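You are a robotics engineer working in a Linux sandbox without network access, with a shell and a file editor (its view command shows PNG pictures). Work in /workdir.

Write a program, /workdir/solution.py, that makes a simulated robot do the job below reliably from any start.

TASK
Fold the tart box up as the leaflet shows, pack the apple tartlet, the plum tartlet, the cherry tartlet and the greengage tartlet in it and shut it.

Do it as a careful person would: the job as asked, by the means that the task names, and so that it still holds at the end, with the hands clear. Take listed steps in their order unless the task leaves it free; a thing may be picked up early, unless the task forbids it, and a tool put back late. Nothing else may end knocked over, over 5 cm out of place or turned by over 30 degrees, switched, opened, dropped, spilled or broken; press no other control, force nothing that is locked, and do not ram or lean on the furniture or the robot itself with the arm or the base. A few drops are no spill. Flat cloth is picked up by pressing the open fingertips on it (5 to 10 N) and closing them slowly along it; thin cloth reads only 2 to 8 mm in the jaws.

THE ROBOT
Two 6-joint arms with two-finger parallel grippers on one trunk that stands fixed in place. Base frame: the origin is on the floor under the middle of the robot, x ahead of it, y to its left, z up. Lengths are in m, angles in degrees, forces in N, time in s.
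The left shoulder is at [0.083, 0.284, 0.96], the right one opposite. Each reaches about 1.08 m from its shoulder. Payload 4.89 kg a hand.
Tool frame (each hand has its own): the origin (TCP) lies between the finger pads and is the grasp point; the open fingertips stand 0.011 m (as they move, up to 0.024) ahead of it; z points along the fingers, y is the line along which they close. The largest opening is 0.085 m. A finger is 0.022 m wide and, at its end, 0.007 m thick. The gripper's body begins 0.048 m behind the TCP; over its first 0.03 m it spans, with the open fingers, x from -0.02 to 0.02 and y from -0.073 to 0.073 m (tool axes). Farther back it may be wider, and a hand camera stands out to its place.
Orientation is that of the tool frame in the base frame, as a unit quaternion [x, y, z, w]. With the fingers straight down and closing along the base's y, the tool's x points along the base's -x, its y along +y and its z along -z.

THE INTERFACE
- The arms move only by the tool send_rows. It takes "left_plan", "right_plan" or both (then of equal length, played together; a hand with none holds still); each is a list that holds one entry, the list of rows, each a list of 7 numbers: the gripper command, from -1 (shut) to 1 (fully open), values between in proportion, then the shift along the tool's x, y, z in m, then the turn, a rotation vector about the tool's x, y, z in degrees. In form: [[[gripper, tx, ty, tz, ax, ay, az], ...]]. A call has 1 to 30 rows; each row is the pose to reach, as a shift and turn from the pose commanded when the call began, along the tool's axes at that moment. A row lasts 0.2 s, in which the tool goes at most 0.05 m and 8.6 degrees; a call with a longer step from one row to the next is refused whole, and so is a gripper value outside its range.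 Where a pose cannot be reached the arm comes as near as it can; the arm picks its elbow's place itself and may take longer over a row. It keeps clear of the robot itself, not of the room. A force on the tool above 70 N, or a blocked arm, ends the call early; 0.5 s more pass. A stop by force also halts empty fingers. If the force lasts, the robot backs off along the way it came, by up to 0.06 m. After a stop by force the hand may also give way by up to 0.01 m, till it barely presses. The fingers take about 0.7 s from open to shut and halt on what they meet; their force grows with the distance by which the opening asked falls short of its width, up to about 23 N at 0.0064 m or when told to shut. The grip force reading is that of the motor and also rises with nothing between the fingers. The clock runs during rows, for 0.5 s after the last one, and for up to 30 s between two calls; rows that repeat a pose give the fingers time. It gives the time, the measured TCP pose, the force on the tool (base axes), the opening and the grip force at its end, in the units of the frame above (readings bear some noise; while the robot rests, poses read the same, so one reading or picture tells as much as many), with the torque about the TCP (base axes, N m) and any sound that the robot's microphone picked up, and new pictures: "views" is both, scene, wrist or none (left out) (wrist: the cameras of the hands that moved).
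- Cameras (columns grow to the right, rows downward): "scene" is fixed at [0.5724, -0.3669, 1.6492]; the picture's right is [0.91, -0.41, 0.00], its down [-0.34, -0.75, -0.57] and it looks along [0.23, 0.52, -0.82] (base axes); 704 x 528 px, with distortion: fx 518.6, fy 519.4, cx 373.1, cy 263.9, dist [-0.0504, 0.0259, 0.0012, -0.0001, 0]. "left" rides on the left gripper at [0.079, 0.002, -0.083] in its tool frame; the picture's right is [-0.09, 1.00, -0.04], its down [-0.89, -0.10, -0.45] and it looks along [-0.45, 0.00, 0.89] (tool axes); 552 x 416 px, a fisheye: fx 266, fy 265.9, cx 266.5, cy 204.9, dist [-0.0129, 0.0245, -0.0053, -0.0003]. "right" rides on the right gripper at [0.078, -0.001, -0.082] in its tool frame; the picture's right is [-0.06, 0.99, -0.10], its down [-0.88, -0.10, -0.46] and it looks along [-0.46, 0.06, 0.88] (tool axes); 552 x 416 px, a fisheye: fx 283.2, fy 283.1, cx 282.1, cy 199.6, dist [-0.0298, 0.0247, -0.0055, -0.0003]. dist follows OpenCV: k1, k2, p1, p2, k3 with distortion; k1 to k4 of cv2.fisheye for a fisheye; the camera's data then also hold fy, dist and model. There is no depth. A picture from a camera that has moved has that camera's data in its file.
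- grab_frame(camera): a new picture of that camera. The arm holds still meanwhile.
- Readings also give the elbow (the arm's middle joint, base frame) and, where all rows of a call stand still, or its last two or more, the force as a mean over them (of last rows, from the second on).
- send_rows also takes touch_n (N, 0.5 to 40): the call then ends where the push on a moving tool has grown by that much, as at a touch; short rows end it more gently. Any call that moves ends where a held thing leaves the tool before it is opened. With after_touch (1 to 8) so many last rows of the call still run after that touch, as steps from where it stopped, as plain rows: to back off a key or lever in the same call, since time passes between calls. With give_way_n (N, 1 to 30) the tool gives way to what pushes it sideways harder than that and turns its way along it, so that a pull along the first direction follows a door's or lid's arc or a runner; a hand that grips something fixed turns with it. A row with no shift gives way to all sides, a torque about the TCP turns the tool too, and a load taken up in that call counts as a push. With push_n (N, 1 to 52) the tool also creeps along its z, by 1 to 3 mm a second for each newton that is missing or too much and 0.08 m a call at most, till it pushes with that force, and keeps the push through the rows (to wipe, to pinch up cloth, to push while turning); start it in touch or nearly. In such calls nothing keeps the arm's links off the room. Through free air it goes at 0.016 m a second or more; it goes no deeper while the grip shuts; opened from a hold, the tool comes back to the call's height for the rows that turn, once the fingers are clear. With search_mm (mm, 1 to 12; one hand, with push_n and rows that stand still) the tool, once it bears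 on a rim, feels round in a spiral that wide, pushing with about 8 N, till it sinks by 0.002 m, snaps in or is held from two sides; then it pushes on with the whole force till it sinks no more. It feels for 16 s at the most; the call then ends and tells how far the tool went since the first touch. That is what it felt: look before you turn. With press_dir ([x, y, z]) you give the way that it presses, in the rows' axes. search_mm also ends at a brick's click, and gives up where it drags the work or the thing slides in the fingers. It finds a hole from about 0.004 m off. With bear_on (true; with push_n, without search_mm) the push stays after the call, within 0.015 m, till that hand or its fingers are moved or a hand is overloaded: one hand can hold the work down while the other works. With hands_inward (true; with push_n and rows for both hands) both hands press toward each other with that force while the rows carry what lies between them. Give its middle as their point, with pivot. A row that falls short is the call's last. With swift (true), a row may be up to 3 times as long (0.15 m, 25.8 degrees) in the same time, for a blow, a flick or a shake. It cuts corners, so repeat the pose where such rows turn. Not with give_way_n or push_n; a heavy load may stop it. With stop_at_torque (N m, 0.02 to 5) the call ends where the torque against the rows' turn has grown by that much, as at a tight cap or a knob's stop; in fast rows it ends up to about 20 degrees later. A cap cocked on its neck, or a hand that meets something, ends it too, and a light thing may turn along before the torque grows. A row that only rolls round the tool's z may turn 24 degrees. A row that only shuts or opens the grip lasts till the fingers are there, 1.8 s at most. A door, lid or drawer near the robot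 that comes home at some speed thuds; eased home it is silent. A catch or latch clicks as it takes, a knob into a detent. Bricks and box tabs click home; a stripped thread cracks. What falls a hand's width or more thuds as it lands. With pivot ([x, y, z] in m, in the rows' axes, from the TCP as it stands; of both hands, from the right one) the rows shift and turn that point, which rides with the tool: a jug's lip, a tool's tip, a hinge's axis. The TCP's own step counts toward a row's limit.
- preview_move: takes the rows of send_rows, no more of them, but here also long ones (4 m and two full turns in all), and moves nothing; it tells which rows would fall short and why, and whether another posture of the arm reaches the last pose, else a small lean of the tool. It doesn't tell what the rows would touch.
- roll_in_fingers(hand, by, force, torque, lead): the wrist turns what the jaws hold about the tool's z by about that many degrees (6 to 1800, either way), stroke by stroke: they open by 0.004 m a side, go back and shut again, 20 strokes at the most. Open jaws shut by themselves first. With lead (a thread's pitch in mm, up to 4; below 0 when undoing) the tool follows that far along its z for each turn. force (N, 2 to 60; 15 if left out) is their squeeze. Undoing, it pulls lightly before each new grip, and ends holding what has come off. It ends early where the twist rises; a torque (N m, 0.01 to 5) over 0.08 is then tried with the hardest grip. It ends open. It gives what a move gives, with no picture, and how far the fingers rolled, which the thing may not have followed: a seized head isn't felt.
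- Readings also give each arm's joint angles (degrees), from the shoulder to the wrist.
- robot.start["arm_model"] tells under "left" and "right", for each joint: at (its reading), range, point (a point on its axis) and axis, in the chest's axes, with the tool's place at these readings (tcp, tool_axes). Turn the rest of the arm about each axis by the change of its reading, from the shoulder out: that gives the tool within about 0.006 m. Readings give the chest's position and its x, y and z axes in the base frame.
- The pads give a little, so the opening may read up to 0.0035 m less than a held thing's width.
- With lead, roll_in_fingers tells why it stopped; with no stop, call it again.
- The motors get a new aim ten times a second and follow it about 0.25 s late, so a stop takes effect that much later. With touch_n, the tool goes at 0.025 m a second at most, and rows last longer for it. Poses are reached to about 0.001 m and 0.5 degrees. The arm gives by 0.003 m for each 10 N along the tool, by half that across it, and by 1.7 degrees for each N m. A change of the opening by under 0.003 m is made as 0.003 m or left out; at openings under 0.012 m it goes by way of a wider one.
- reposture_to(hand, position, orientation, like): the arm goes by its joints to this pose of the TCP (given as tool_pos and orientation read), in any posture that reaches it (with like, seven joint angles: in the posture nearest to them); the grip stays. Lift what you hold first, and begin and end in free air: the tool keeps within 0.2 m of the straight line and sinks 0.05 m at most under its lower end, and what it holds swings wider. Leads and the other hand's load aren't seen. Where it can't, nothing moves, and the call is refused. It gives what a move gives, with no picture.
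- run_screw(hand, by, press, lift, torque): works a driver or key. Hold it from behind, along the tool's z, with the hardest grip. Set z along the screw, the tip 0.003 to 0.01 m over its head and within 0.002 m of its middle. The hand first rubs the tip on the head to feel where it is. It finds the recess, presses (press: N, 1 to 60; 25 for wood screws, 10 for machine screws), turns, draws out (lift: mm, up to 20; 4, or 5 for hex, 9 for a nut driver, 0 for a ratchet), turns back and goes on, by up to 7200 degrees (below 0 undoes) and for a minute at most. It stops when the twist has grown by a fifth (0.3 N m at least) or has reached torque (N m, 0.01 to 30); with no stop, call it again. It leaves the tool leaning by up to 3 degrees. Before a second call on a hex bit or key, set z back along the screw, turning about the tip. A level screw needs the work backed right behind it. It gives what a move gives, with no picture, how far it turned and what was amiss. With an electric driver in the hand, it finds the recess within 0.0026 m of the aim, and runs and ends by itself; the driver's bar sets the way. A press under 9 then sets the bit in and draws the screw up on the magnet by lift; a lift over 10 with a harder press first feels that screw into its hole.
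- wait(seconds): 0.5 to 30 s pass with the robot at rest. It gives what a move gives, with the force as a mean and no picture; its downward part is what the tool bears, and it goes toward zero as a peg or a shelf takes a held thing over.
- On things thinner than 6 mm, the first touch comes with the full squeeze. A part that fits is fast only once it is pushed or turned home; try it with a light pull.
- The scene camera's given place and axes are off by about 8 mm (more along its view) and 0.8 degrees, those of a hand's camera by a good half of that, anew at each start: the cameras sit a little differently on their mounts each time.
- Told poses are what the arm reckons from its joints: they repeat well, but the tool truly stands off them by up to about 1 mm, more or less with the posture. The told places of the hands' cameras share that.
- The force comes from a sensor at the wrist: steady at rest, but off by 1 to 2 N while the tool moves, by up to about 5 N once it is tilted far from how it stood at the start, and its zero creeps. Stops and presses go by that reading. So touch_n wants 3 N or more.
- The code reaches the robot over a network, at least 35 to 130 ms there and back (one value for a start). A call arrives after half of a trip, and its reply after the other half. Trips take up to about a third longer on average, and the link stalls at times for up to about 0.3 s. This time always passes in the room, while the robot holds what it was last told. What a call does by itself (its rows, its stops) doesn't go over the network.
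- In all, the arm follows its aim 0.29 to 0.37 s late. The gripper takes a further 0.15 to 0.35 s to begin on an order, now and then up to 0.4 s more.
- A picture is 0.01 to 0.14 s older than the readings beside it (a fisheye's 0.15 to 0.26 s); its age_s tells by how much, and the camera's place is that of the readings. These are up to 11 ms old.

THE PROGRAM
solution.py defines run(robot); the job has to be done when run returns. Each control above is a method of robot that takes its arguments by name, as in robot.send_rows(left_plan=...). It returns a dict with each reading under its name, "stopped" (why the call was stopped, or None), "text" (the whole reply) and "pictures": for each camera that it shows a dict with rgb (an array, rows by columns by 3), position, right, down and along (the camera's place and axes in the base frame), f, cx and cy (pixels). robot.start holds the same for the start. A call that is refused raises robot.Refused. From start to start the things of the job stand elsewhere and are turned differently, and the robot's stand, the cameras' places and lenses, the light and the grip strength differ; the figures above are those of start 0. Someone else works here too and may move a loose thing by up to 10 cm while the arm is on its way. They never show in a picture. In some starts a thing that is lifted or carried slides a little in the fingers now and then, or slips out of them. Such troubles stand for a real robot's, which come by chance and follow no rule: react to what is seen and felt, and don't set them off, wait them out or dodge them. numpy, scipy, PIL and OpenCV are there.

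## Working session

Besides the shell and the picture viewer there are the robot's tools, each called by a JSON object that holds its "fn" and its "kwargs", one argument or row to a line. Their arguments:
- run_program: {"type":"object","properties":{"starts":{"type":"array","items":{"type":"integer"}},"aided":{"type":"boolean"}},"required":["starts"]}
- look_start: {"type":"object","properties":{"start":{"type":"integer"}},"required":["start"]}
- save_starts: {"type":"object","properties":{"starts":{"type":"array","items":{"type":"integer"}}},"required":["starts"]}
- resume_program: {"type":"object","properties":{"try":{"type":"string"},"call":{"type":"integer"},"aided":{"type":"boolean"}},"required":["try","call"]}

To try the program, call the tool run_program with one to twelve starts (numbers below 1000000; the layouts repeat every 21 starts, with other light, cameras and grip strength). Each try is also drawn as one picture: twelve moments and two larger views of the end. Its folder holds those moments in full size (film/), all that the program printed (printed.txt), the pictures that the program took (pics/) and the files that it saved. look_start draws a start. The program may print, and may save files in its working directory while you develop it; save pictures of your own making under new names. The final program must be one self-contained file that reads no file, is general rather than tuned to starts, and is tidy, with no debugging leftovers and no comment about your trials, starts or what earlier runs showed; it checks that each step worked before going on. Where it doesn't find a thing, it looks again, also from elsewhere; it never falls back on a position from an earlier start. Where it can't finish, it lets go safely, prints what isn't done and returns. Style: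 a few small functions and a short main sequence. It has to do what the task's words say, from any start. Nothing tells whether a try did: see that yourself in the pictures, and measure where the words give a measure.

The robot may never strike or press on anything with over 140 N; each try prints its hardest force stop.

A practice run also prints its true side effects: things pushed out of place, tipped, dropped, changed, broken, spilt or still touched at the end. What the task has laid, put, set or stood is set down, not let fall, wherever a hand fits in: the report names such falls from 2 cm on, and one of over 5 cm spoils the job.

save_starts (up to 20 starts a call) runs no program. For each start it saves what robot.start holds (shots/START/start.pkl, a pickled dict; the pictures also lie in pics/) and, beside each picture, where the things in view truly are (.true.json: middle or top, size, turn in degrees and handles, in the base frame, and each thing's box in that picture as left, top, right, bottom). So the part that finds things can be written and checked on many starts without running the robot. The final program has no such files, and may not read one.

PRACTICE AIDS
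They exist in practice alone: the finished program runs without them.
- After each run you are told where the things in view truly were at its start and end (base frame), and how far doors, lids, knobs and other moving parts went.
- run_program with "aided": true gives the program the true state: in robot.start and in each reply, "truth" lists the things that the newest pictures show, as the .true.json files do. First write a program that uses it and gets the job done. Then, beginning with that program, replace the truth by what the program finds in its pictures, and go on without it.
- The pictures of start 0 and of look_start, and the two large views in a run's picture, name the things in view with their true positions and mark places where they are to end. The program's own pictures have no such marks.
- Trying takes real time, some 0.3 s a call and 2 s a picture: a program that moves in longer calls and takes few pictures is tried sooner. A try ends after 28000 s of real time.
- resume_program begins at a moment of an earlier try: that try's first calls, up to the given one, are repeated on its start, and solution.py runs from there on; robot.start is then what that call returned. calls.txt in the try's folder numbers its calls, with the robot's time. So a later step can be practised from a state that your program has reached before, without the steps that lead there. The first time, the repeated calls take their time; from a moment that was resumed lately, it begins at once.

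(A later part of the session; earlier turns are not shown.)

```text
truly, at the start (base frame, m): tart box middle [0.811, 0.059, 0.734], turned -12.0 degrees; apple tartlet middle [0.901, -0.302, 0.754], turned -109.0 degrees; tart box inside top [0.812, 0.061, 0.736], turned -12.0 degrees; plum tartlet middle [0.857, -0.192, 0.754], turned -71.0 degrees; cherry tartlet middle [0.774, -0.299, 0.754], turned 151.0 degrees; greengage tartlet middle [0.766, -0.233, 0.754], turned -67.0 degrees; tart box left side middle [0.709, 0.081, 0.734], turned to -0.0 degrees (shut 90.0, open 0.0); tart box left front ear middle [0.686, -0.026, 0.734], turned to -0.0 degrees (shut 90.0, open 0.0); tart box left back ear middle [0.732, 0.188, 0.734], turned to 0.0 degrees (shut 90.0, open 0.0); tart box front wall middle [0.788, -0.048, 0.734], turned to -0.0 degrees (shut 90.0, open 0.0); tart box left lid wing middle [0.766, 0.292, 0.734], turned to 0.0 degrees (shut 90.0, open 0.0); tart box back wall middle [0.835, 0.166, 0.734], turned to -0.0 degrees (shut 90.0, open 0.0); tart box wall top middle [0.782, -0.076, 0.734], turned to -0.0 degrees (shut 90.0, open 0.0); pastry board middle [0.835, -0.253, 0.738], turned 97.0 degrees; tart box inner wall middle [0.776, -0.104, 0.734], turned to 0.0 degrees (shut 90.0, open 0.0); tart box lid middle [0.857, 0.268, 0.734], turned to 0.0 degrees (shut 90.0, open 0.0)
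truly, at the end (base frame, m): tart box middle [0.739, 0.084, 0.734], turned -2.0 degrees; apple tartlet middle [0.769, 0.054, 0.746], turned 26.0 degrees; tart box inside top [0.739, 0.086, 0.736], turned -2.0 degrees; plum tartlet middle [0.771, 0.118, 0.746], turned 153.0 degrees; tart box lid middle [0.739, 0.091, 0.782], turned to 94.7 degrees (shut 90.0, open 0.0); tart box wall top middle [0.736, 0.003, 0.785], turned to 92.4 degrees (shut 90.0, open 0.0); tart box inner wall middle [0.737, 0.007, 0.76], turned to 86.8 degrees (shut 90.0, open 0.0); tart box lid flap middle [0.737, 0.011, 0.758], turned to 85.0 degrees (shut 90.0, open 0.0); tart box right lid wing middle [0.815, 0.086, 0.762], turned to 88.0 degrees (shut 90.0, open 0.0); tart box front wall middle [0.736, 0.0, 0.76], turned to 89.5 degrees (shut 90.0, open 0.0); tart box right side middle [0.818, 0.081, 0.76], turned to 89.7 degrees (shut 90.0, open 0.0); tart box left front ear middle [0.687, 0.005, 0.76], turned to 89.6 degrees (shut 90.0, open 0.0); tart box left lid wing middle [0.664, 0.091, 0.762], turned to 88.0 degrees (shut 90.0, open 0.0); tart box left side middle [0.66, 0.087, 0.76], turned to 89.7 degrees (shut 90.0, open 0.0); tart box right back ear middle [0.793, 0.163, 0.76], turned to 89.5 degrees (shut 90.0, open 0.0); tart box back wall middle [0.742, 0.169, 0.76], turned to 87.7 degrees (shut 90.0, open 0.0)
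truly, parts that move: tart box left side turns from 90 (shut) to 0 (open) degrees: -0 at the start, -0.6 to 150.6 on the way, 89.7 at the end; tart box left front ear turns from 90 (shut) to 0 (open) degrees: -0 at the start, -43.9 to 146.3 on the way, 89.6 at the end; tart box left back ear turns from 90 (shut) to 0 (open) degrees: 0 at the start, -43.9 to 149 on the way, 89.5 at the end; tart box front wall turns from 90 (shut) to 0 (open) degrees: -0 at the start, -0 to 90.6 on the way, 89.5 at the end; tart box left lid wing turns from 90 (shut) to 0 (open) degrees: 0 at the start, 0 to 150.2 on the way, 88 at the end; tart box back wall turns from 90 (shut) to 0 (open) degrees: -0 at the start, -0.1 to 90.5 on the way, 87.7 at the end; tart box wall top turns from 90 (shut) to 0 (open) degrees: -0 at the start, -0 to 93.9 on the way, 92.4 at the end; tart box inner wall turns from 90 (shut) to 0 (open) degrees: 0 at the start, 0 to 132.1 on the way, 86.8 at the end

start 131: the program ran to its end; ended at 1178 s after 484 calls; force stops 0; side effects: none; picture: runs/105_start131/film.png
truly, at the start (base frame, m): tart box middle [0.812, 0.379, 0.737], turned 23.0 degrees; apple tartlet middle [0.953, 0.021, 0.757], turned 134.0 degrees; tart box inside top [0.811, 0.38, 0.738], turned 23.0 degrees; plum tartlet middle [1.022, 0.001, 0.757], turned -158.0 degrees; cherry tartlet middle [0.903, -0.04, 0.757], turned -2.0 degrees; greengage tartlet middle [0.955, -0.125, 0.757], turned 21.0 degrees; tart box left side middle [0.716, 0.338, 0.737], turned to -0.0 degrees (shut 90.0, open 0.0); tart box left front ear middle [0.759, 0.237, 0.737], turned to -0.0 degrees (shut 90.0, open 0.0); tart box left back ear middle [0.673, 0.439, 0.737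], turned to 0.0 degrees (shut 90.0, open 0.0); tart box front wall middle [0.855, 0.278, 0.737], turned to -0.0 degrees (shut 90.0, open 0.0); tart box back wall middle [0.77, 0.48, 0.737], turned to -0.0 degrees (shut 90.0, open 0.0); tart box wall top middle [0.866, 0.251, 0.737], turned to -0.0 degrees (shut 90.0, open 0.0); tart box inner wall middle [0.877, 0.225, 0.737], turned to -0.0 degrees (shut 90.0, open 0.0); tart box left lid wing middle [0.641, 0.543, 0.737], turned to 0.0 degrees (shut 90.0, open 0.0); tart box right side middle [0.909, 0.419, 0.737], turned to -0.0 degrees (shut 90.0, open 0.0); tart box lid middle [0.729, 0.576, 0.737], turned to -0.0 degrees (shut 90.0, open 0.0)
truly, at the end (base frame, m): tart box middle [0.838, 0.189, 0.737], turned 6.0 degrees; tart box inside top [0.838, 0.191, 0.738], turned 6.0 degrees; tart box lid middle [0.837, 0.194, 0.784], turned to 92.0 degrees (shut 90.0, open 0.0); tart box wall top middle [0.846, 0.109, 0.788], turned to 88.1 degrees (shut 90.0, open 0.0); tart box inner wall middle [0.846, 0.112, 0.763], turned to 91.1 degrees (shut 90.0, open 0.0); tart box lid flap middle [0.846, 0.116, 0.76], turned to 88.3 degrees (shut 90.0, open 0.0); tart box front wall middle [0.847, 0.105, 0.762], turned to 89.4 degrees (shut 90.0, open 0.0); tart box right lid wing middle [0.912, 0.199, 0.764], turned to 88.0 degrees (shut 90.0, open 0.0); tart box right side middle [0.917, 0.197, 0.762], turned to 89.5 degrees (shut 90.0, open 0.0); tart box left front ear middle [0.797, 0.103, 0.762], turned to 89.6 degrees (shut 90.0, open 0.0); tart box left lid wing middle [0.763, 0.183, 0.764], turned to 89.3 degrees (shut 90.0, open 0.0); tart box left side middle [0.759, 0.181, 0.762], turned to 89.5 degrees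 (shut 90.0, open 0.0); tart box back wall middle [0.829, 0.273, 0.762], turned to 90.4 degrees (shut 90.0, open 0.0); tart box right back ear middle [0.88, 0.275, 0.762], turned to 90.0 degrees (shut 90.0, open 0.0); tart box left back ear middle [0.779, 0.264, 0.762], turned to 90.0 degrees (shut 90.0, open 0.0); pastry board middle [0.957, -0.037, 0.741], turned -40.0 degrees
truly, parts that move: tart box left side turns from 90 (shut) to 0 (open) degrees: -0 at the start, -1.7 to 148.2 on the way, 89.5 at the end; tart box left front ear turns from 90 (shut) to 0 (open) degrees: -0 at the start, -34 to 144.4 on the way, 89.6 at the end; tart box left back ear turns from 90 (shut) to 0 (open) degrees: 0 at the start, -33.9 to 146.5 on the way, 90 at the end; tart box front wall turns from 90 (shut) to 0 (open) degrees: -0 at the start, -0 to 90.5 on the way, 89.4 at the end; tart box back wall turns from 90 (shut) to 0 (open) degrees: -0 at the start, -0.1 to 90.5 on the way, 90.4 at the end; tart box wall top turns from 90 (shut) to 0 (open) degrees: -0 at the start, -0 to 89.5 on the way, 88.1 at the end; tart box inner wall turns from 90 (shut) to 0 (open) degrees: -0 at the start, -0 to 127.3 on the way, 91.1 at the end; tart box left lid wing turns from 90 (shut) to 0 (open) degrees: 0 at the start, -2.8 to 152.3 on the way, 89.3 at the end

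start 143: the program ran to its end; ended at 827 s after 315 calls; force stops 0; side effects: none; picture: runs/105_start143/film.png
truly, at the start (base frame, m): tart box middle [0.697, 0.223, 0.737], turned -8.0 degrees; apple tartlet middle [0.815, -0.226, 0.759], turned 31.0 degrees; tart box inside top [0.698, 0.225, 0.738], turned -8.0 degrees; plum tartlet middle [0.898, -0.132, 0.759], turned 92.0 degrees; cherry tartlet middle [0.825, -0.062, 0.759], turned 115.0 degrees; greengage tartlet middle [0.745, -0.176, 0.759], turned 64.0 degrees; tart box left side middle [0.594, 0.238, 0.737], turned to -0.0 degrees (shut 90.0, open 0.0); tart box back wall middle [0.713, 0.332, 0.737], turned to -0.0 degrees (shut 90.0, open 0.0); tart box left back ear middle [0.609, 0.346, 0.737], turned to 0.0 degrees (shut 90.0, open 0.0); tart box right side middle [0.801, 0.209, 0.737], turned to -0.0 degrees (shut 90.0, open 0.0); tart box front wall middle [0.682, 0.115, 0.737], turned to -0.0 degrees (shut 90.0, open 0.0); tart box left front ear middle [0.578, 0.129, 0.737], turned to -0.0 degrees (shut 90.0, open 0.0); tart box right back ear middle [0.816, 0.317, 0.737], turned to 0.0 degrees (shut 90.0, open 0.0); tart box wall top middle [0.678, 0.086, 0.737], turned to -0.0 degrees (shut 90.0, open 0.0); tart box right front ear middle [0.785, 0.1, 0.737], turned to -0.0 degrees (shut 90.0, open 0.0); tart box lid middle [0.727, 0.436, 0.737], turned to 0.0 degrees (shut 90.0, open 0.0)
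truly, at the end (base frame, m): tart box middle [0.714, 0.121, 0.737], turned 4.0 degrees; tart box inside top [0.714, 0.123, 0.738], turned 4.0 degrees; tart box lid middle [0.713, 0.128, 0.785], turned to 94.6 degrees (shut 90.0, open 0.0); tart box wall top middle [0.719, 0.041, 0.788], turned to 92.5 degrees (shut 90.0, open 0.0); tart box inner wall middle [0.719, 0.044, 0.762], turned to 86.7 degrees (shut 90.0, open 0.0); tart box right lid wing middle [0.788, 0.131, 0.765], turned to 88.4 degrees (shut 90.0, open 0.0); tart box lid flap middle [0.718, 0.049, 0.76], turned to 85.1 degrees (shut 90.0, open 0.0); tart box front wall middle [0.719, 0.037, 0.763], turned to 89.5 degrees (shut 90.0, open 0.0); tart box right side middle [0.793, 0.126, 0.763], turned to 89.6 degrees (shut 90.0, open 0.0); tart box left front ear middle [0.669, 0.037, 0.763], turned to 89.6 degrees (shut 90.0, open 0.0); tart box left lid wing middle [0.639, 0.121, 0.765], turned to 89.2 degrees (shut 90.0, open 0.0); tart box left side middle [0.635, 0.116, 0.763], turned to 89.7 degrees (shut 90.0, open 0.0); tart box right back ear middle [0.759, 0.205, 0.763], turned to 89.5 degrees (shut 90.0, open 0.0); tart box back wall middle [0.708, 0.206, 0.763], turned to 87.8 degrees (shut 90.0, open 0.0); tart box left back ear middle [0.658, 0.199, 0.763], turned to 89.5 degrees (shut 90.0, open 0.0); pastry board middle [0.811, -0.158, 0.742], turned 134.0 degrees
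truly, parts that move: tart box left side turns from 90 (shut) to 0 (open) degrees: -0 at the start, -0 to 150 on the way, 89.7 at the end; tart box back wall turns from 90 (shut) to 0 (open) degrees: -0 at the start, -0.1 to 90.5 on the way, 87.8 at the end; tart box left back ear turns from 90 (shut) to 0 (open) degrees: 0 at the start, -41.4 to 148.1 on the way, 89.5 at the end; tart box right side turns from 90 (shut) to 0 (open) degrees: -0 at the start, -0 to 146.8 on the way, 89.6 at the end; tart box front wall turns from 90 (shut) to 0 (open) degrees: -0 at the start, -0 to 90.6 on the way, 89.5 at the end; tart box left front ear turns from 90 (shut) to 0 (open) degrees: -0 at the start, -41.4 to 145.7 on the way, 89.6 at the end; tart box right back ear turns from 90 (shut) to 0 (open) degrees: 0 at the start, -27.9 to 147.9 on the way, 89.5 at the end; tart box wall top turns from 90 (shut) to 0 (open) degrees: -0 at the start, -0 to 93.9 on the way, 92.5 at the end
```

```bash
cd /workdir && tail -30 runs/105_start125/log.txt; cat runs/105_start125/printed.txt | tail; ls runs/105_start125 runs/105_start125/pics | head -60
```

```text
#92 293s FAILED raise_front Refused('row 1 steps farther than a row can; nothing moved') Traceback (most recent call last):
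  File "solution.py", line 1390, in run
    globals()[name](b)
    ~~~~~~~~~~~~~~~^^^
  File "solution.py", line 884, in raise_front
    left.hover(raised(left.pose, 80), edge_at(box, -20, 95, 42))
    ~~~~~~~~~~^^^^^^^^^^^^^^^^^^^^^^^^^^^^^^^^^^^^^^^^^^^^^^^^^^
  File "solution.py", line 216, in hover
    self.move(*poses, dwell=3, **options)
    ~~~~~~~~~^^^^^^^^^^^^^^^^^^^^^^^^^^^^
  File "solution.py", line 204, in move
    done, stopped = 30, self.play(track[:30], options)
                        ~~~~~~~~~^^^^^^^^^^^^^^^^^^^^^
  File "solution.py", line 188, in play
    reply = self.link.call("send_rows", **{f"{self.side}_plan": [rows]}, **options)
  File "solution.py", line 1337, in call
    r=_call(s,control,**a); _S['n']+=1
  File "solution.py", line 118, in call
    self.reply = {**self.reply, **getattr(self.robot, control)(**arguments)}
                                  ~~~~~~~~~~~~~~~~~~~~~~~~~~~~^^^^^^^^^^^^^
           ~~~~~~~~~~~~^^
Refused: row 1 steps farther than a row can; nothing moved

#93 293s 
#94 293s 
#95 293s 
runs/105_start125:
calls.txt
film
film.png
log.txt
pics
printed.txt
solution.py
state_fold_ears.pkl
state_fold_sides.pkl
state_lay_out.pkl
state_raise_front.pkl
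views.pkl

runs/105_start125/pics:
000_left.json
000_left.png
000_right.json
000_right.png
000_scene.json
000_scene.png
001_left.json
001_left.png
002_left.json
002_left.png
003_right.json
003_right.png
005_right.json
005_right.png
013_left.json
013_left.png
022_left.json
022_left.png
023_left.json
023_left.png
025_right.json
025_right.png
026_right.json
026_right.png
033_left.json
033_left.png
068_left.json
068_left.png
082_left.json
082_left.png
086_left.json
086_left.png
104_right.json
104_right.png
105_right.json
105_right.png
121_scene.json
121_scene.png
122_left.json
122_left.png
123_right.json
123_right.png
```

```bash
cd /workdir && wc -l src/*.py && cat src/a_head.py src/b_hand.py
```

```text
   99 src/a_head.py
  157 src/b_hand.py
  235 src/c_view.py
  135 src/d_plan.py
  103 src/e_bench.py
  205 src/f_tray.py
  163 src/g_lid.py
  171 src/h_pack.py
   40 src/i_main.py
 1308 total
"""Folds a tart box from its flat blank, packs four tartlets in it and shuts it.

Lengths are in mm, angles in degrees and forces in N. The box's frame has its origin on the table
under the middle of the base, with y toward the lid. A hand's pose is six numbers: the place of
the fingertips, the bearing of the hand's camera, and the lean of the wrist toward x and y.
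"""
import cv2
import numpy as np
from scipy.ndimage import distance_transform_edt, gaussian_filter, gaussian_filter1d, map_coordinates
from scipy.optimize import least_squares
from scipy.spatial.transform import Rotation

UP = np.array([0.0, 0.0, 1.0])
CARD = 3.0
CRUST = 3.5
BOARD_TOP = 12.0


class Trouble(Exception):
    """A step could not be done."""


# ---------------------------------------------------------------- geometry

def sin(degrees):
    return np.sin(np.radians(degrees))


def cos(degrees):
    return np.cos(np.radians(degrees))


def heading(degrees):
    return np.array([cos(degrees), sin(degrees)])


def turn(vector):
    return Rotation.from_rotvec(vector, degrees=True).as_matrix()


class Frame:
    """An upright frame on the table."""

    def __init__(self, x, y, z, yaw):
        self.origin = np.array([x, y, z], float)
        self.yaw = (yaw + 180) % 360 - 180
        self.axes = turn(UP * yaw)

    def world(self, points):
        return np.asarray(points) @ self.axes.T + self.origin

    def local(self, points):
        return (np.asarray(points) - self.origin) @ self.axes

    def at(self, x, y, yaw=0):
        return Frame(*self.world([x, y, 0]), self.yaw + yaw)

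    def pose(self, x, y, z, camera, lean_x=0, lean_y=0):
        lean = self.axes[:2, :2] @ [lean_x, lean_y]
        return np.r_[self.world([x, y, z]), camera + self.yaw, lean]


def shifted(pose, shift):
    return pose + np.r_[shift, 0, 0, 0]


def raised(pose, height):
    return shifted(pose, UP * height)


def trace(corners, z, spacing=5):
    """Points along an anticlockwise outline, with their outward normals."""
    points, normals = [], []
    for a, b in zip(np.array(corners[:-1], float), np.array(corners[1:], float)):
        length = np.linalg.norm(b - a)
        count = int(length / spacing)
        for share in np.arange(1, count) / max(count, 1):
            points.append([*(a + (b - a) * share), z])
            normals.append([(b - a)[1] / length, (a - b)[0] / length, 0])
    return np.array([points, normals])


def mirrored(half):
    return [(-x, y) for x, y in half[::-1]] + half


FRONT_EDGE = [(27, -190.5), (27, -193.5), (60, -193.5), (60, -190.5), (73.5, -190.5), (76.5, -142)]
SIDE_EDGE = [(81.5, -140), (118, -140), (128.5, -121), (128.5, -81), (130, -81), (130, 81), (128.5, 81),
             (128.5, 121), (118, 140), (81.5, 140)]
LID_EDGE = [(75, 141), (91, 148), (100, 158), (109, 172), (117.5, 189), (117.5, 271), (75, 286), (70, 293),
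            (58.5, 337)]
HALF = FRONT_EDGE + SIDE_EDGE + LID_EDGE
BLANK = trace(HALF[-1:] + mirrored(HALF), CARD)
FRONT = trace(mirrored(FRONT_EDGE), CARD)
LID = trace(LID_EDGE + mirrored(LID_EDGE)[:len(LID_EDGE)], CARD)
TRAY = trace(mirrored([(79.5, -86), (79.5, 80)]), 53)
WALLS = trace([(77.5, 79.5)] + mirrored([(77.5, -75.5), (77.5, 79.5)]), 53)
BOARD = trace([(80, 102)] + mirrored([(80, -102), (80, 102)]), BOARD_TOP)

# ---------------------------------------------------------------- moving

def finger_length(width):
    """How far the fingertips stand ahead of the TCP at this opening."""
    return 24 - 55 * (1 - np.sqrt(1 - ((width / 2 - 6) / 56) ** 2))


def tool_axes(pose):
    return turn([-pose[5], pose[4], 0]) @ turn(UP * pose[3]) @ np.diag([1, -1, -1])


class Link:
    """The robot, with its newest readings and a count of the clicks that it has heard."""

    def __init__(self, robot):
        self.robot, self.reply, self.clicks = robot, robot.start, 0

    def call(self, control, **arguments):
        self.reply = {**self.reply, **getattr(self.robot, control)(**arguments)}
        self.clicks += self.reply["text"].count("click")
        return self.reply


class Hand:
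    """One arm. It keeps track of the commanded pose, since rows count from there."""

    def __init__(self, link, side):
        self.link, self.side = link, side
        self.sign = 1 if side == "left" else -1
        self.shoulder = np.add(link.reply["arm_model"][side]["point"][0], link.reply["chest position"]) * 1000
        self.aside = np.array([480, 560 * self.sign, 1080, 180, 0, 0.0])
        self.width = min(self.read("opening") * 1000, 85)
        self.mount, self.tare = np.zeros(6), np.zeros(3)
        self.tcp, self.axes = self.measured()

    def read(self, name):
        return np.array(self.link.reply[f"{self.side}_{name}"])

    def measured(self):
        return self.read("tool_pos") * 1000, Rotation.from_quat(self.read("orientation")).as_matrix()

    @property
    def tip(self):
        """Where the fingertips are measured to be."""
        tcp, axes = self.measured()
        return tcp + axes[:, 2] * finger_length(self.width)

    @property
    def force(self):
        return self.read("wrist_force") - self.tare

    @property
    def pose(self):
        """The commanded pose."""
        wrist = -self.axes[:, 2]
        lean = np.degrees(wrist[:2] / np.sinc(np.arccos(min(wrist[2], 1)) / np.pi))
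        x, y, _ = turn([lean[1], -lean[0], 0]) @ self.axes[:, 0]
        return np.r_[self.tcp - wrist * finger_length(self.width), np.degrees(np.arctan2(y, x)), lean]

    def posture(self, poses):
        """The bearing of the arm at these poses, and how much farther it could stretch."""
        lean = np.linalg.norm(poses[..., 4:], axis=-1, keepdims=True) + 1e-9
        wrist = np.concatenate([poses[..., 4:] / lean * sin(lean), cos(lean)], -1)
        x, y, z = np.moveaxis(poses[..., :3] + 266 * wrist - self.shoulder, -1, 0)
        radius = np.sqrt(np.maximum(x ** 2 + y ** 2 - 134 ** 2, 1))
        bearing = np.degrees(np.arctan2(y, x) + self.sign * np.arctan2(134, radius))
        pitch = np.arctan2(wrist[..., 0] * cos(bearing) + wrist[..., 1] * sin(bearing), wrist[..., 2])
        return bearing, 808 - np.hypot(radius - 100 * np.cos(pitch), z + 100 * np.sin(pitch))

    def feasible(self, pose):
        """The pose within the wrist's range of turn, leaning toward the shoulder if it is too far off."""
        pose = pose.copy()
        for _ in range(90):
            bearing, slack = self.posture(pose)
            if slack > 0:
                break
            pose[4:] -= heading(bearing) / 2
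        pose[3] = (pose[3] - bearing) % 360 + bearing
        return pose

    def play(self, track, options):
        """Sends one call's rows; returns why it stopped, if it did."""
        rows = []
        for pose in track:
            axes = tool_axes(pose)
            tcp = pose[:3] - axes[:, 2] * finger_length(self.width)
            spin = Rotation.from_matrix(self.axes.T @ axes).as_rotvec(degrees=True)
            rows.append([float(v) for v in (self.width / 42.5 - 1, *((tcp - self.tcp) @ self.axes / 1000), *spin)])
        reply = self.link.call("send_rows", **{f"{self.side}_plan": [rows]}, **options)
        fell_short = reply["stopped"] or "short by" in reply["text"]
        self.tcp, self.axes = self.measured() if fell_short else (tcp, axes)
        return reply["stopped"] or ""

    def move(self, *poses, width=None, step=45, dwell=0, **options):
        """Goes through the poses in straight lines; returns False if a touch ended that early."""
        poses = poses or [self.pose]
        self.width = self.width if width is None else width
        track = [self.feasible(self.pose)]
        for pose in map(self.feasible, poses):
            change = pose - track[-1]
            rows = max(np.linalg.norm(change[:3]) / step, np.linalg.norm(change[3:]) / 7, 1)
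            track += list(np.linspace(track[-1], pose, int(np.ceil(rows - 1e-6)) + 1)[1:])
        track = track[1:] + track[-1:] * dwell
        while track:
            done, stopped = 30, self.play(track[:30], options)
            if "as much as was asked" in stopped:
                return False
            if "left the tool" in stopped:
                done = np.argmin([np.linalg.norm(pose[:3] - self.tip) for pose in track[:30]]) + 1
            elif stopped:
                raise Trouble(f"the {self.side} hand was {stopped}")
            track = track[done:]
        return True

    def hover(self, *poses, **options):
        """Moves to a place in free air, settles and zeroes its reckoning of pose and force there."""
        self.move(*poses, dwell=3, **options)
        self.tcp, self.axes = self.measured()
        self.tare = self.read("wrist_force")

    def look(self, *poses, width=0):
        self.hover(*poses, width=width, views="wrist")
        return View(self)

    def viewpoint(self, target, distance):
        """The pose, turned as the target pose is, from which the camera sees that at this distance."""
        pose = target.copy()
        for _ in range(45):
            pose[:3] = target[:3] - tool_axes(pose) @ [79 - 0.17 * distance, 0, distance - 107]
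            bearing, slack = self.posture(pose)
            if slack > 5:
                break
            pose[4:] -= heading(bearing)
        return pose

    def wait(self, seconds):
        self.link.call("wait", seconds=seconds)

    def press(self, direction, force):
        """Feeds along the direction until it pushes with this force; returns whether it does."""
        for _ in range(7):
            lacking = force + self.force @ direction
            if abs(lacking) < 2:
                return True
            self.move(shifted(self.pose, direction * np.clip(lacking / 2.5, -5, 5)), dwell=2)
        return False

    def pin(self, spot):
        """Holds the card down at this spot with shut fingers."""
        spot = raised(spot, np.abs(tool_axes(spot)[2, :2]) @ [11, 7])
        self.move(raised(spot, 8), width=0, step=20)
        self.move(raised(spot, -2), step=5)
        inward = np.r_[-0.2 * heading(self.posture(spot)[0]), -0.98]  # the arm gives outward under load
        self.move(dwell=8, push_n=44, bear_on=True, press_dir=[float(v) for v in inward @ self.axes])
        self.tcp, self.axes = self.measured()
```

```bash
cd /workdir && cat src/e_bench.py src/f_tray.py
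```

```text
# ---------------------------------------------------------------- finding and placing the blank

class Bench:
    """The two hands, and what is known of the things on the table."""

    def __init__(self, robot):
        self.link = Link(robot)
        self.left, self.right = Hand(self.link, "left"), Hand(self.link, "right")
        self.box = self.board = self.room = self.all_upright = None

    def locate(self, hand, outline, target, distance):
        """Finds the box anew by a part of its outline, from farther off if need be."""
        for farther in (0, 60, 120):
            view = hand.look(hand.viewpoint(target, distance + farther))
            box, share = fit([view], self.box, outline)
            if share < 0.7:
                _, guess = search([view], outline, self.box.origin[2], self.box.yaw + np.arange(-90, 91, 3),
                                  lambda cells: ~beside(self.box, cells, 200))
                box, share = max((box, share), fit([view], guess, outline), key=lambda found: found[1])
            if share > 0.45:
                self.box = box
                return view
        raise Trouble("the box cannot be made out")


def survey(bench):
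    """Finds the blank, the table's height, the board and the free room."""
    left, right = bench.left, bench.right
    for height in (1050, 1150):
        views = [hand.look(np.array([x, y, height, 180, lean, 0.0]))
                 for hand, x, y in ((left, 700, 330), (right, 760, -240)) for lean in (8, -20)]
        _, blank = max((search(views, BLANK, z, range(0, 360, 4), lambda cells: cells[..., 1] > -400)
                        for z in range(700, 781, 20)), key=lambda found: found[0])
        blank, share = fit(views[1:2], blank, BLANK, spans=(20, 10))
        tops = find_tartlets(views[-1], grid((550, 1200), (-600, 200), blank.origin[2] + 30, 1))
        if share > 0.3 and tops:
            break
    else:
        raise Trouble("the blank or the tartlets are not to be seen")
    right.move(right.aside)
    left.hover(blank.pose(0, 20, 40, 180 - blank.yaw))
    if left.move(raised(left.pose, -75), touch_n=4) or not left.press(-UP, 5):
        raise Trouble("the table is not where it seemed to be")
    blank.origin[2] = left.tip[2] - CARD
    bench.box, _ = fit(views, blank, BLANK, calibrate=True)
    bench.board = find_board(views[2:], blank.origin[2], np.median(tops[:3], 0),
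                             lambda cells: beside(bench.box, cells, 15))
    bench.room = Room(views, find_table_edge(views[::2], bench.box, bench.board), bench.box, bench.board)


def push(bench, hand, middle, inward, width, origins, turns):
    """Pushes the blank by an edge, with both fingers, through these places."""
    fingers = middle + inward * np.add.outer([0, -35], [1j * (width / 2 + 7), -1j * (width / 2 + 7)]).ravel()
    overhang = -bench.room.depth(origins[:, None] + turns[:, None] * fingers).max(1)
    levels = bench.box.origin[2] - np.clip(overhang / 2 - 6, 0, 10)  # the card sags beyond the table's edge
    toward_robot = (turns[len(turns) // 2] * inward).real < 0
    lean = 15 * toward_robot

    def behind(index, gap, height):
        way = turns[index] * inward
        spot = origins[index] + turns[index] * middle - way * (11 * cos(lean) + gap)
        return np.array([spot.real, spot.imag, levels[index] + 11 * sin(lean) + height,
                         np.angle(way if toward_robot else -way, deg=True), lean * way.real, lean * way.imag])

    if hand is bench.right:
        bench.left.move(bench.left.aside)
    hand.hover(behind(0, 13, 100), behind(0, 13, 25), width=width)
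    if hand.move(behind(0, 13, 0.5), touch_n=7):
        if hand.move(*(behind(index, 0, 0.5) for index in range(len(turns))), touch_n=15):
            hand.move(behind(-1, 5, 3))
    hand.move(raised(hand.pose, 80))
    if hand is bench.right:
        hand.move(hand.aside)
    bench.box = Frame(origins[-1].real, origins[-1].imag, bench.box.origin[2], np.angle(turns[-1], deg=True))


def hold_blank(bench, view):
    """Calibrates the cameras on the blank and pins it; returns whether it was still in its place."""
    left, right, box = bench.left, bench.right, bench.box
    views = [view, left.look(left.viewpoint(box.pose(0, 200, 0, 90), 260)),
             right.look(right.viewpoint(box.pose(0, -100, 0, 270, 0, -12), 260)),
             right.look(right.viewpoint(box.pose(0, -45, 0, 180, 0, -30), 230))]
    box, _ = fit(views, box, BLANK, calibrate=True)
    right.hover(box.pose(0, -45, 50, 180, 0, -30))
    right.pin(box.pose(0, -45, CARD, 180, 0, -30))
    bench.box = box
    bench.locate(left, BLANK[:, BLANK[0, :, 1] > 0], box.pose(0, 150, 0, 90), 260)
    return np.linalg.norm(bench.box.origin - box.origin) < 12


def lay_out(bench):
    """Pushes the blank to where both hands can work on it, and holds it down there."""
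    for pushes in range(16):
        view = bench.locate(bench.left, BLANK, bench.box.pose(0, 70, 0, 180 - bench.box.yaw), 380)
        if folding_margins(bench, place_of(bench.box)).min() < -1.5 * pushes:
            push(bench, *plan_push(bench, np.random.default_rng(pushes)))
        elif hold_blank(bench, view):
            return
        else:
            bench.right.hover(raised(bench.right.pose, 100), bench.right.aside)
    raise Trouble("the blank could not be brought within reach of both hands")


# ---------------------------------------------------------------- folding the tray
# A hinge is a frame on a crease, with x pointing along the flat panel.

def prying(hinge, radius, camera, lean, angle):
    """The pose in which the sides of the fingers hold a panel's edge at this angle.

    One finger lifts the edge a little by friction; the other stays low, takes it over and leans in under it."""
    roll = np.interp(angle, [0, 4], [0, 6])
    twist = np.interp(angle, [4, 6], [-4, 4])
    lean = np.interp(angle, [6, 18], [0, lean])
    x, z = radius * heading(angle) + 11 * heading(-lean)
    return hinge.pose(x, 11 * sin(twist), z - 15.5 * sin(roll), camera + twist, lean, roll)


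def pry_up(hand, hinge, length, lean, angle):
    """Raises a flat panel by its edge; returns the hinge as felt."""
    outward, camera = hinge.axes[:, 0], 180 if abs(hinge.yaw) < 45 else 0
    start = prying(hinge, length + 7, camera, lean, 0)
    for force in (13, 16, 19, 22):
        hand.hover(raised(start, 70), raised(start, 5), width=24)
        hand.move(raised(start, -2.5), dwell=2)
        NOTE("down", hand, hinge)
        if hand.force[2] < 1.5:  # the fingers are beyond the table's edge
            hand.move(raised(start, -0.5))
        hand.move(shifted(hand.pose, -10 * outward), step=4, dwell=2)
        if hand.press(-outward, force):
            NOTE("edge", hand, hinge)
            felt = hinge.at((hand.tip - start[:3]) @ outward + 7, 0)
            radius = length + (hand.pose[:3] - hand.tip) @ outward
            hand.move(*(prying(felt, radius, camera, lean, a) for a in range(0, 21, 2)), dwell=3)
            NOTE("lifted", hand, hinge)
            if hand.force @ outward > 4:
                hand.move(*(prying(felt, radius, camera, lean, a) for a in range(25, angle + 1, 5)), dwell=3)
                NOTE("raised", hand, hinge, hand.side)
                hand.move(shifted(hand.pose, 30 * outward + 10 * UP))
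                return felt
        hand.move(shifted(hand.pose, 30 * outward + 10 * UP))
    raise Trouble("a panel slips off the fingers")


def fold_over(hand, hinge, length, camera, angle):
    """Folds a raised panel well past the upright and holds it there, since it springs back."""
    def behind(a):
        if a <= 90:
            x = length * cos(a) + 1.5 * sin(a) - np.interp(a, [40, 70], [4, 0])
            z = max(length * sin(a) - np.interp(a, [60, 90], [14, 8]), 2)
        else:
            x, z = (length - 8) * heading(a) + 1.5 * heading(a - 90)
        return hinge.pose(x + 7, 0, z + CARD / 2, camera, 10)

    start = shifted(behind(15), 12 * hinge.axes[:, 0])
    hand.hover(raised(start, 40), start, width=0)
    hand.move(*map(behind, np.linspace(15, angle, angle // 8)), step=8, dwell=2)
    hand.wait(5)
    NOTE("over", hand, hinge, hand.side)
    folded = np.linalg.norm(hand.force) > 1
    hand.move(*map(behind, np.linspace(angle, angle * 0.55, 5)), raised(behind(angle * 0.55), 50))
    if not folded:
        raise Trouble("a panel was not folded over")


def fold_panel(hand, hinge, length, camera, angle, aside=0):
    """Pries a panel up in line with the hand that holds the card, and folds it over clear of that hand."""
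    hinge = pry_up(hand, hinge, length, 18, 55)
    fold_over(hand, hinge.at(0, aside), length, camera, angle)


def fold_sides(bench):
    for side in (1, -1):
        fold_panel(bench.left, bench.box.at(side * 79, -25, 90 - side * 90), 51, side * 90, 159, side * 60)


def fold_ear(hand, box, side, end, lean):
    """Folds an ear in, and then nudges its side upright again."""
    def behind(a):
        gap = 11 * abs(sin(a)) + 9 * abs(cos(a)) + CARD / 2
        return box.pose(side * (81 - 42 * sin(a) + gap * cos(a)), end * (80.7 + 42 * cos(a) + gap * sin(a)), 14,
                        end * 90, 0, end * lean)

    hand.hover(raised(behind(-45), 70), behind(-45), width=0)
    hand.move(*map(behind, np.linspace(-30, 148, 16)), dwell=2)
    hand.wait(5)
    hand.move(*map(behind, np.linspace(148, 65, 5)))
    hand.move(*(box.pose(side * x, end * y, z, end * 90, 0, end * lean)
                for x, y, z in ((104, 105, 30), (104, 70, 30), (87, 70, 30), (87, 70, 30), (96, 70, 30), (96, 70, 84))),
              step=12)


def ear_is_folded(view, box, side, end):
    """Whether the ear's cut edge shows as a dark line across the light card."""
    light = brightness(view.colours(box.world(grid((52, 76), (66, 98), 47, 0.5) * [side, end, 1])))
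    dips = np.nan_to_num(gaussian_filter1d(light, 6, axis=1) - gaussian_filter1d(light, 1, axis=1)).max(1)
    NOTE("ear dip", side, dips.mean())
    return dips.mean() > 0.06


def fold_ear_pair(hand, box, end, lean):
    sides = (1, -1)
    for _ in range(3):
        for side in sides:
            fold_ear(hand, box, side, end, lean)
        view = hand.look(hand.viewpoint(box.pose(0, end * 84, 47, end * 90, 0, end * lean), 170))
        sides = [side for side in sides if not ear_is_folded(view, box, side, end)]
        if not sides:
            return
    raise Trouble("an ear does not stay folded")


def hold_base(bench):
    """The left hand finds the box by its lid and holds it down between the sides."""
    bench.locate(bench.left, LID, bench.box.pose(0, 230, 0, 90), 260)
    bench.left.hover(bench.box.pose(0, 42, 90, 90, 0, 22))
    bench.left.pin(bench.box.pose(0, 42, CARD, 90, 0, 22))


def fold_ears(bench):
    """Folds the back ears with the left hand, changes the hold, and folds the front ears with the right."""
    left, right = bench.left, bench.right
    bench.locate(left, LID, bench.box.pose(0, 230, 0, 90), 240)
    fold_ear_pair(left, bench.box, 1, 5)
    left.move(bench.box.pose(0, 150, 130, 90, 0, 22))
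    right.hover(raised(right.pose, 100), bench.box.pose(0, -150, 110, 180, 0, -20))
    hold_base(bench)
    fold_ear_pair(right, bench.box, -1, 12)


def edge_at(box, y, z, lean, x=0, width=0):
    """The pose that puts the leading edge of the fingertips, leaning along y, at this place."""
    half = width / 2 + 7
    return box.pose(x, y + np.sign(lean) * half * cos(lean), z - half * abs(sin(lean)), 180, 0, lean)


def tip_inner_wall(hand, box):
    """One finger lifts the inner wall and tips it in over the ears; the other stands the front wall up."""
    def under(a, width):
        y, z = [-84, 0] + max(94 - a / 4, 82) * heading(180 - a)
        return edge_at(box, y, z, np.interp(a, [8, 50, 86], [-30, -20, -42]), 45, width)

    hand.hover(edge_at(box, -198, 90, -20, 45), edge_at(box, -198, 13, -28, 45), width=0)
    hand.move(*(under(a, 0) for a in range(8, 51, 6)), step=10)
    hand.move(under(50, 40), width=40, dwell=4)
    hand.move(*(under(a, 40) for a in range(56, 93, 6)),
              *(edge_at(box, y, z, -42, 45, 40) for y, z in ((-62, 76), (-51, 68), (-50, 63))), step=8, dwell=2)
    NOTE("tipped", hand, box, "right")


def raise_front(bench):
    """The right hand starts the inner wall's crease and raises the front; the left takes the inner wall over."""
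    left, right = bench.left, bench.right
    bench.locate(right, FRONT, bench.box.pose(0, -165, 0, 180, 0, -10), 200)
    pry_up(right, bench.box.at(0, -142, -90), 48.5, 0, 80)
    for _ in range(3):
        box = bench.box
        tip_inner_wall(right, box)
        left.hover(raised(left.pose, 80), edge_at(box, -20, 95, 42))
        left.move(edge_at(box, -48, 90, 42))
        left.move(edge_at(box, -48, 56, 42), step=6)
        right.move(shifted(right.pose, box.axes @ [0, -30, 30]), edge_at(box, -125, 85, -42))
        NOTE("kept", left, box, "left")
        if left.force[2] > 0.8:
            return
        left.move(edge_at(box, -20, 60, 42), box.pose(0, 150, 130, 90, 0, 22))
        hold_base(bench)
    raise Trouble("the inner wall springs back")


def seat_inner_wall(bench, path):
    """The right hand backs the front wall; the left rolls the inner wall down and holds its tabs over the slots."""
    left, right, box = bench.left, bench.right, bench.box
    right.hover(edge_at(box, -125, 75, -42), width=0)
    right.hover(edge_at(box, -115, 42, -42))
    right.move(edge_at(box, -85.5, 42, -42), step=8)
    for y, z in path:
        if not left.move(edge_at(box, y, z, 42), step=4, dwell=1, touch_n=40):
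            raise Trouble("the inner wall is caught on an ear")
        NOTE("roll", left, box)
    left.press(box.axes @ [0, -0.3, -0.95], 35)
    NOTE("seated", left, box, "left")
    right.move(edge_at(box, -105, 45, -42), step=5)
    right.hover(edge_at(box, -105, 80, -30, -48), box.pose(-48, -84, 80, 180, 0, -4))
    bench.box = box.at(0, box.local(left.tip)[1] + 70)


def press_tabs_home(hand, box):
    hand.move(box.pose(-48, -79, 58, 180, 0, -4), dwell=2)
    for force in (20, 40, 56):
        hand.press(-UP, force)
        NOTE("latch", hand, box)
        if box.local(hand.tip)[2] < 45:
            raise Trouble("the front wall has given way")
    hand.wait(3)
    hand.move(box.pose(-48, -81, 80, 180, 0, -4), step=12)


def roll_inner_wall(bench):
    left, path = bench.left, [(-53, 40), (-59, 28), (-68, 19), (-76, 14), (-84, 10)]
    for part in (path, path[-2:], path[-2:]):
        seat_inner_wall(bench, part)
        NOTE("pinned", left, bench.box, "left")
        press_tabs_home(bench.right, bench.box)
        if bench.link.clicks >= 2:
            left.move(edge_at(bench.box, -72, 15, 42), step=8)
            left.hover(edge_at(bench.box, -30, 30, 42), edge_at(bench.box, -20, 110, 42))
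            return
    raise Trouble("the tabs do not click home")
```

```bash
cd /workdir && grep -v "^#[0-9]* [0-9]*s $" runs/105_start125/log.txt | head -90 | cut -c1-220; tail -8 runs/105_start125/calls.txt | cut -c1-600
```

```text
#4 9s  round 3.7 [ 834. -220.  770.]
#4 9s  round 2.5 [ 989. -200.  770.]
#4 9s  round 2.3 [ 888. -290.  770.]
#4 9s  round 1.3 [ 934. -126.  770.]
#7 38s    > ['touch']
#9 41s calib 0.86 [-3.1  4.1 -3.3  0.1  0.3  0. ] [ 3.7 -0.4  6.7  0.3 -0.1 -0.4]
#9 41s edge [573.  145.  737.1] -0.5 board [ 907.5 -208.6  737.1] 130
#9 41s == done survey 
#10 50s locate [731.8  62.5 737.1] -3.9 moved [ 0.5 -0.4] -0.1 share 1.0 
#10 50s push left (130+35j) (670+83j) -2 risk [0.] margins now [ 16.9  99.5  31.9  21.1  -2.7 115.9 129.2]
#16 64s locate [669.6  76.9 737.1] -1.5 moved [-0.6 -5.7] 0.1 share 1.0 
#19 77s calib 0.78 [-1.4  4.2 -3.5  0.2  0.3  0.1] [ 4.4 -2.   5.5  0.2 -0.1 -0.2]
#24 86s locate [668.9  78.1 737.1] -1.6 moved [-0.   0.1] -0.0 share 0.79 
#24 86s == done lay_out 
#26 92s down l cmd [69.  -0.8 -2.5] meas [68.8 -0.7  0.1] F [-1.9  0.7  4.5] w 23.900000000000002 
#29 97s edge l cmd [56.1 -0.8 -2.5] meas [60.9 -0.1  0.4] F [12.  -0.8  0.8] w 23.900000000000002 
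#30 100s lifted l cmd [52.8  0.8 10.8] meas [56.2  1.3 10.5] F [ 8.4 -0.6 -1.8] w 23.900000000000002 
#31 103s raised l cmd [35.8  0.8 32.8] meas [39.4  1.4 35.8] F [ 8.7 -0.4  4.1] w 23.900000000000002 
#35 119s over l cmd [-32.6  -0.   18.3] meas [-31.8  -0.9  24.4] F [ 1.2  0.9 10.7] w 0.0 
#38 127s down l cmd [69.  -0.8 -2.5] meas [68.9 -0.9 -2.4] F [-0.6 -0.   0. ] w 23.900000000000002 
#42 133s edge l cmd [56.7 -0.8 -0.5] meas [60.9 -1.6 -0.2] F [12.1 -0.7  5.1] w 23.900000000000002 
#43 136s lifted l cmd [53.4  0.8 11. ] meas [56.8 -0.   8.8] F [10.9 -0.6 -2.8] w 23.900000000000002 
#44 139s raised l cmd [36.2  0.8 33.4] meas [38.   1.4 34.3] F [ 7.4 -0.8  2.2] w 24.400000000000002 
#48 155s over l cmd [-32.6   0.   18.3] meas [-32.5   0.   22. ] F [ 4.1 -0.1  8.6] w 0.0 
#49 157s == done fold_sides 
#50 160s locate [669.9  77.  737.1] -1.9 moved [ 1.  -1.1] -0.3 share 1.0 
#61 199s ear dip 1 0.4239886
#61 199s ear dip -1 0.33335695
#64 206s locate [666.1  76.3 737.1] -2.6 moved [-3.7 -0.9] -0.7 share 1.0 
#79 255s ear dip 1 0.34778273
#79 255s ear dip -1 0.50980073
#79 255s == done fold_ears 
#80 259s locate [668.6  77.6 737.1] -2.8 moved [2.4 1.4] -0.2 share 1.0 
#82 265s down r cmd [66.5 -0.8 -2.5] meas [66.5 -0.9  0.1] F [ 1.2 -3.2  6.5] w 23.900000000000002 
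#84 268s edge r cmd [54.7 -0.8 -2.5] meas [59.2  0.1 -0.1] F [11.9 -1.1  7.6] w 23.900000000000002 
#85 272s lifted r cmd [52.1  0.8 13.4] meas [56.4  1.7 13.4] F [11.6  0.9  1.2] w 23.900000000000002 
#86 276s raised r cmd [18.4  0.8 41.7] meas [19.2  1.8 42.6] F [ 2.9 -1.   4.1] w 23.7 
#91 291s tipped r cmd [ 45.  -70.1  44.9] meas [ 45.1 -70.   48.1] F [-2.8 -3.3  9.1] w 43.3 
#92 293s    > ['stopped in row 4 (right hand): the held thing left the tool; the commanded pose is now the measured one']
#92 293s FAILED raise_front Refused('row 1 steps farther than a row can; nothing moved') Traceback (most recent call last):
  File "solution.py", line 1390, in run
    globals()[name](b)
    ~~~~~~~~~~~~~~~^^^
  File "solution.py", line 884, in raise_front
    left.hover(raised(left.pose, 80), edge_at(box, -20, 95, 42))
    ~~~~~~~~~~^^^^^^^^^^^^^^^^^^^^^^^^^^^^^^^^^^^^^^^^^^^^^^^^^^
  File "solution.py", line 216, in hover
    self.move(*poses, dwell=3, **options)
    ~~~~~~~~~^^^^^^^^^^^^^^^^^^^^^^^^^^^^
  File "solution.py", line 204, in move
    done, stopped = 30, self.play(track[:30], options)
                        ~~~~~~~~~^^^^^^^^^^^^^^^^^^^^^
  File "solution.py", line 188, in play
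    reply = self.link.call("send_rows", **{f"{self.side}_plan": [rows]}, **options)
  File "solution.py", line 1337, in call
    r=_call(s,control,**a); _S['n']+=1
  File "solution.py", line 118, in call
    self.reply = {**self.reply, **getattr(self.robot, control)(**arguments)}
                                  ~~~~~~~~~~~~~~~~~~~~~~~~~~~~^^^^^^^^^^^^^
           ~~~~~~~~~~~~^^
Refused: row 1 steps farther than a row can; nothing moved

88 281.1 s send_rows
89 283.9 s send_rows
90 285.6 s send_rows
91 290.8 s send_rows
92 292.6 s send_rows
93 293.1 s grab_frame
94 293.2 s grab_frame
95 293.3 s grab_frame
```

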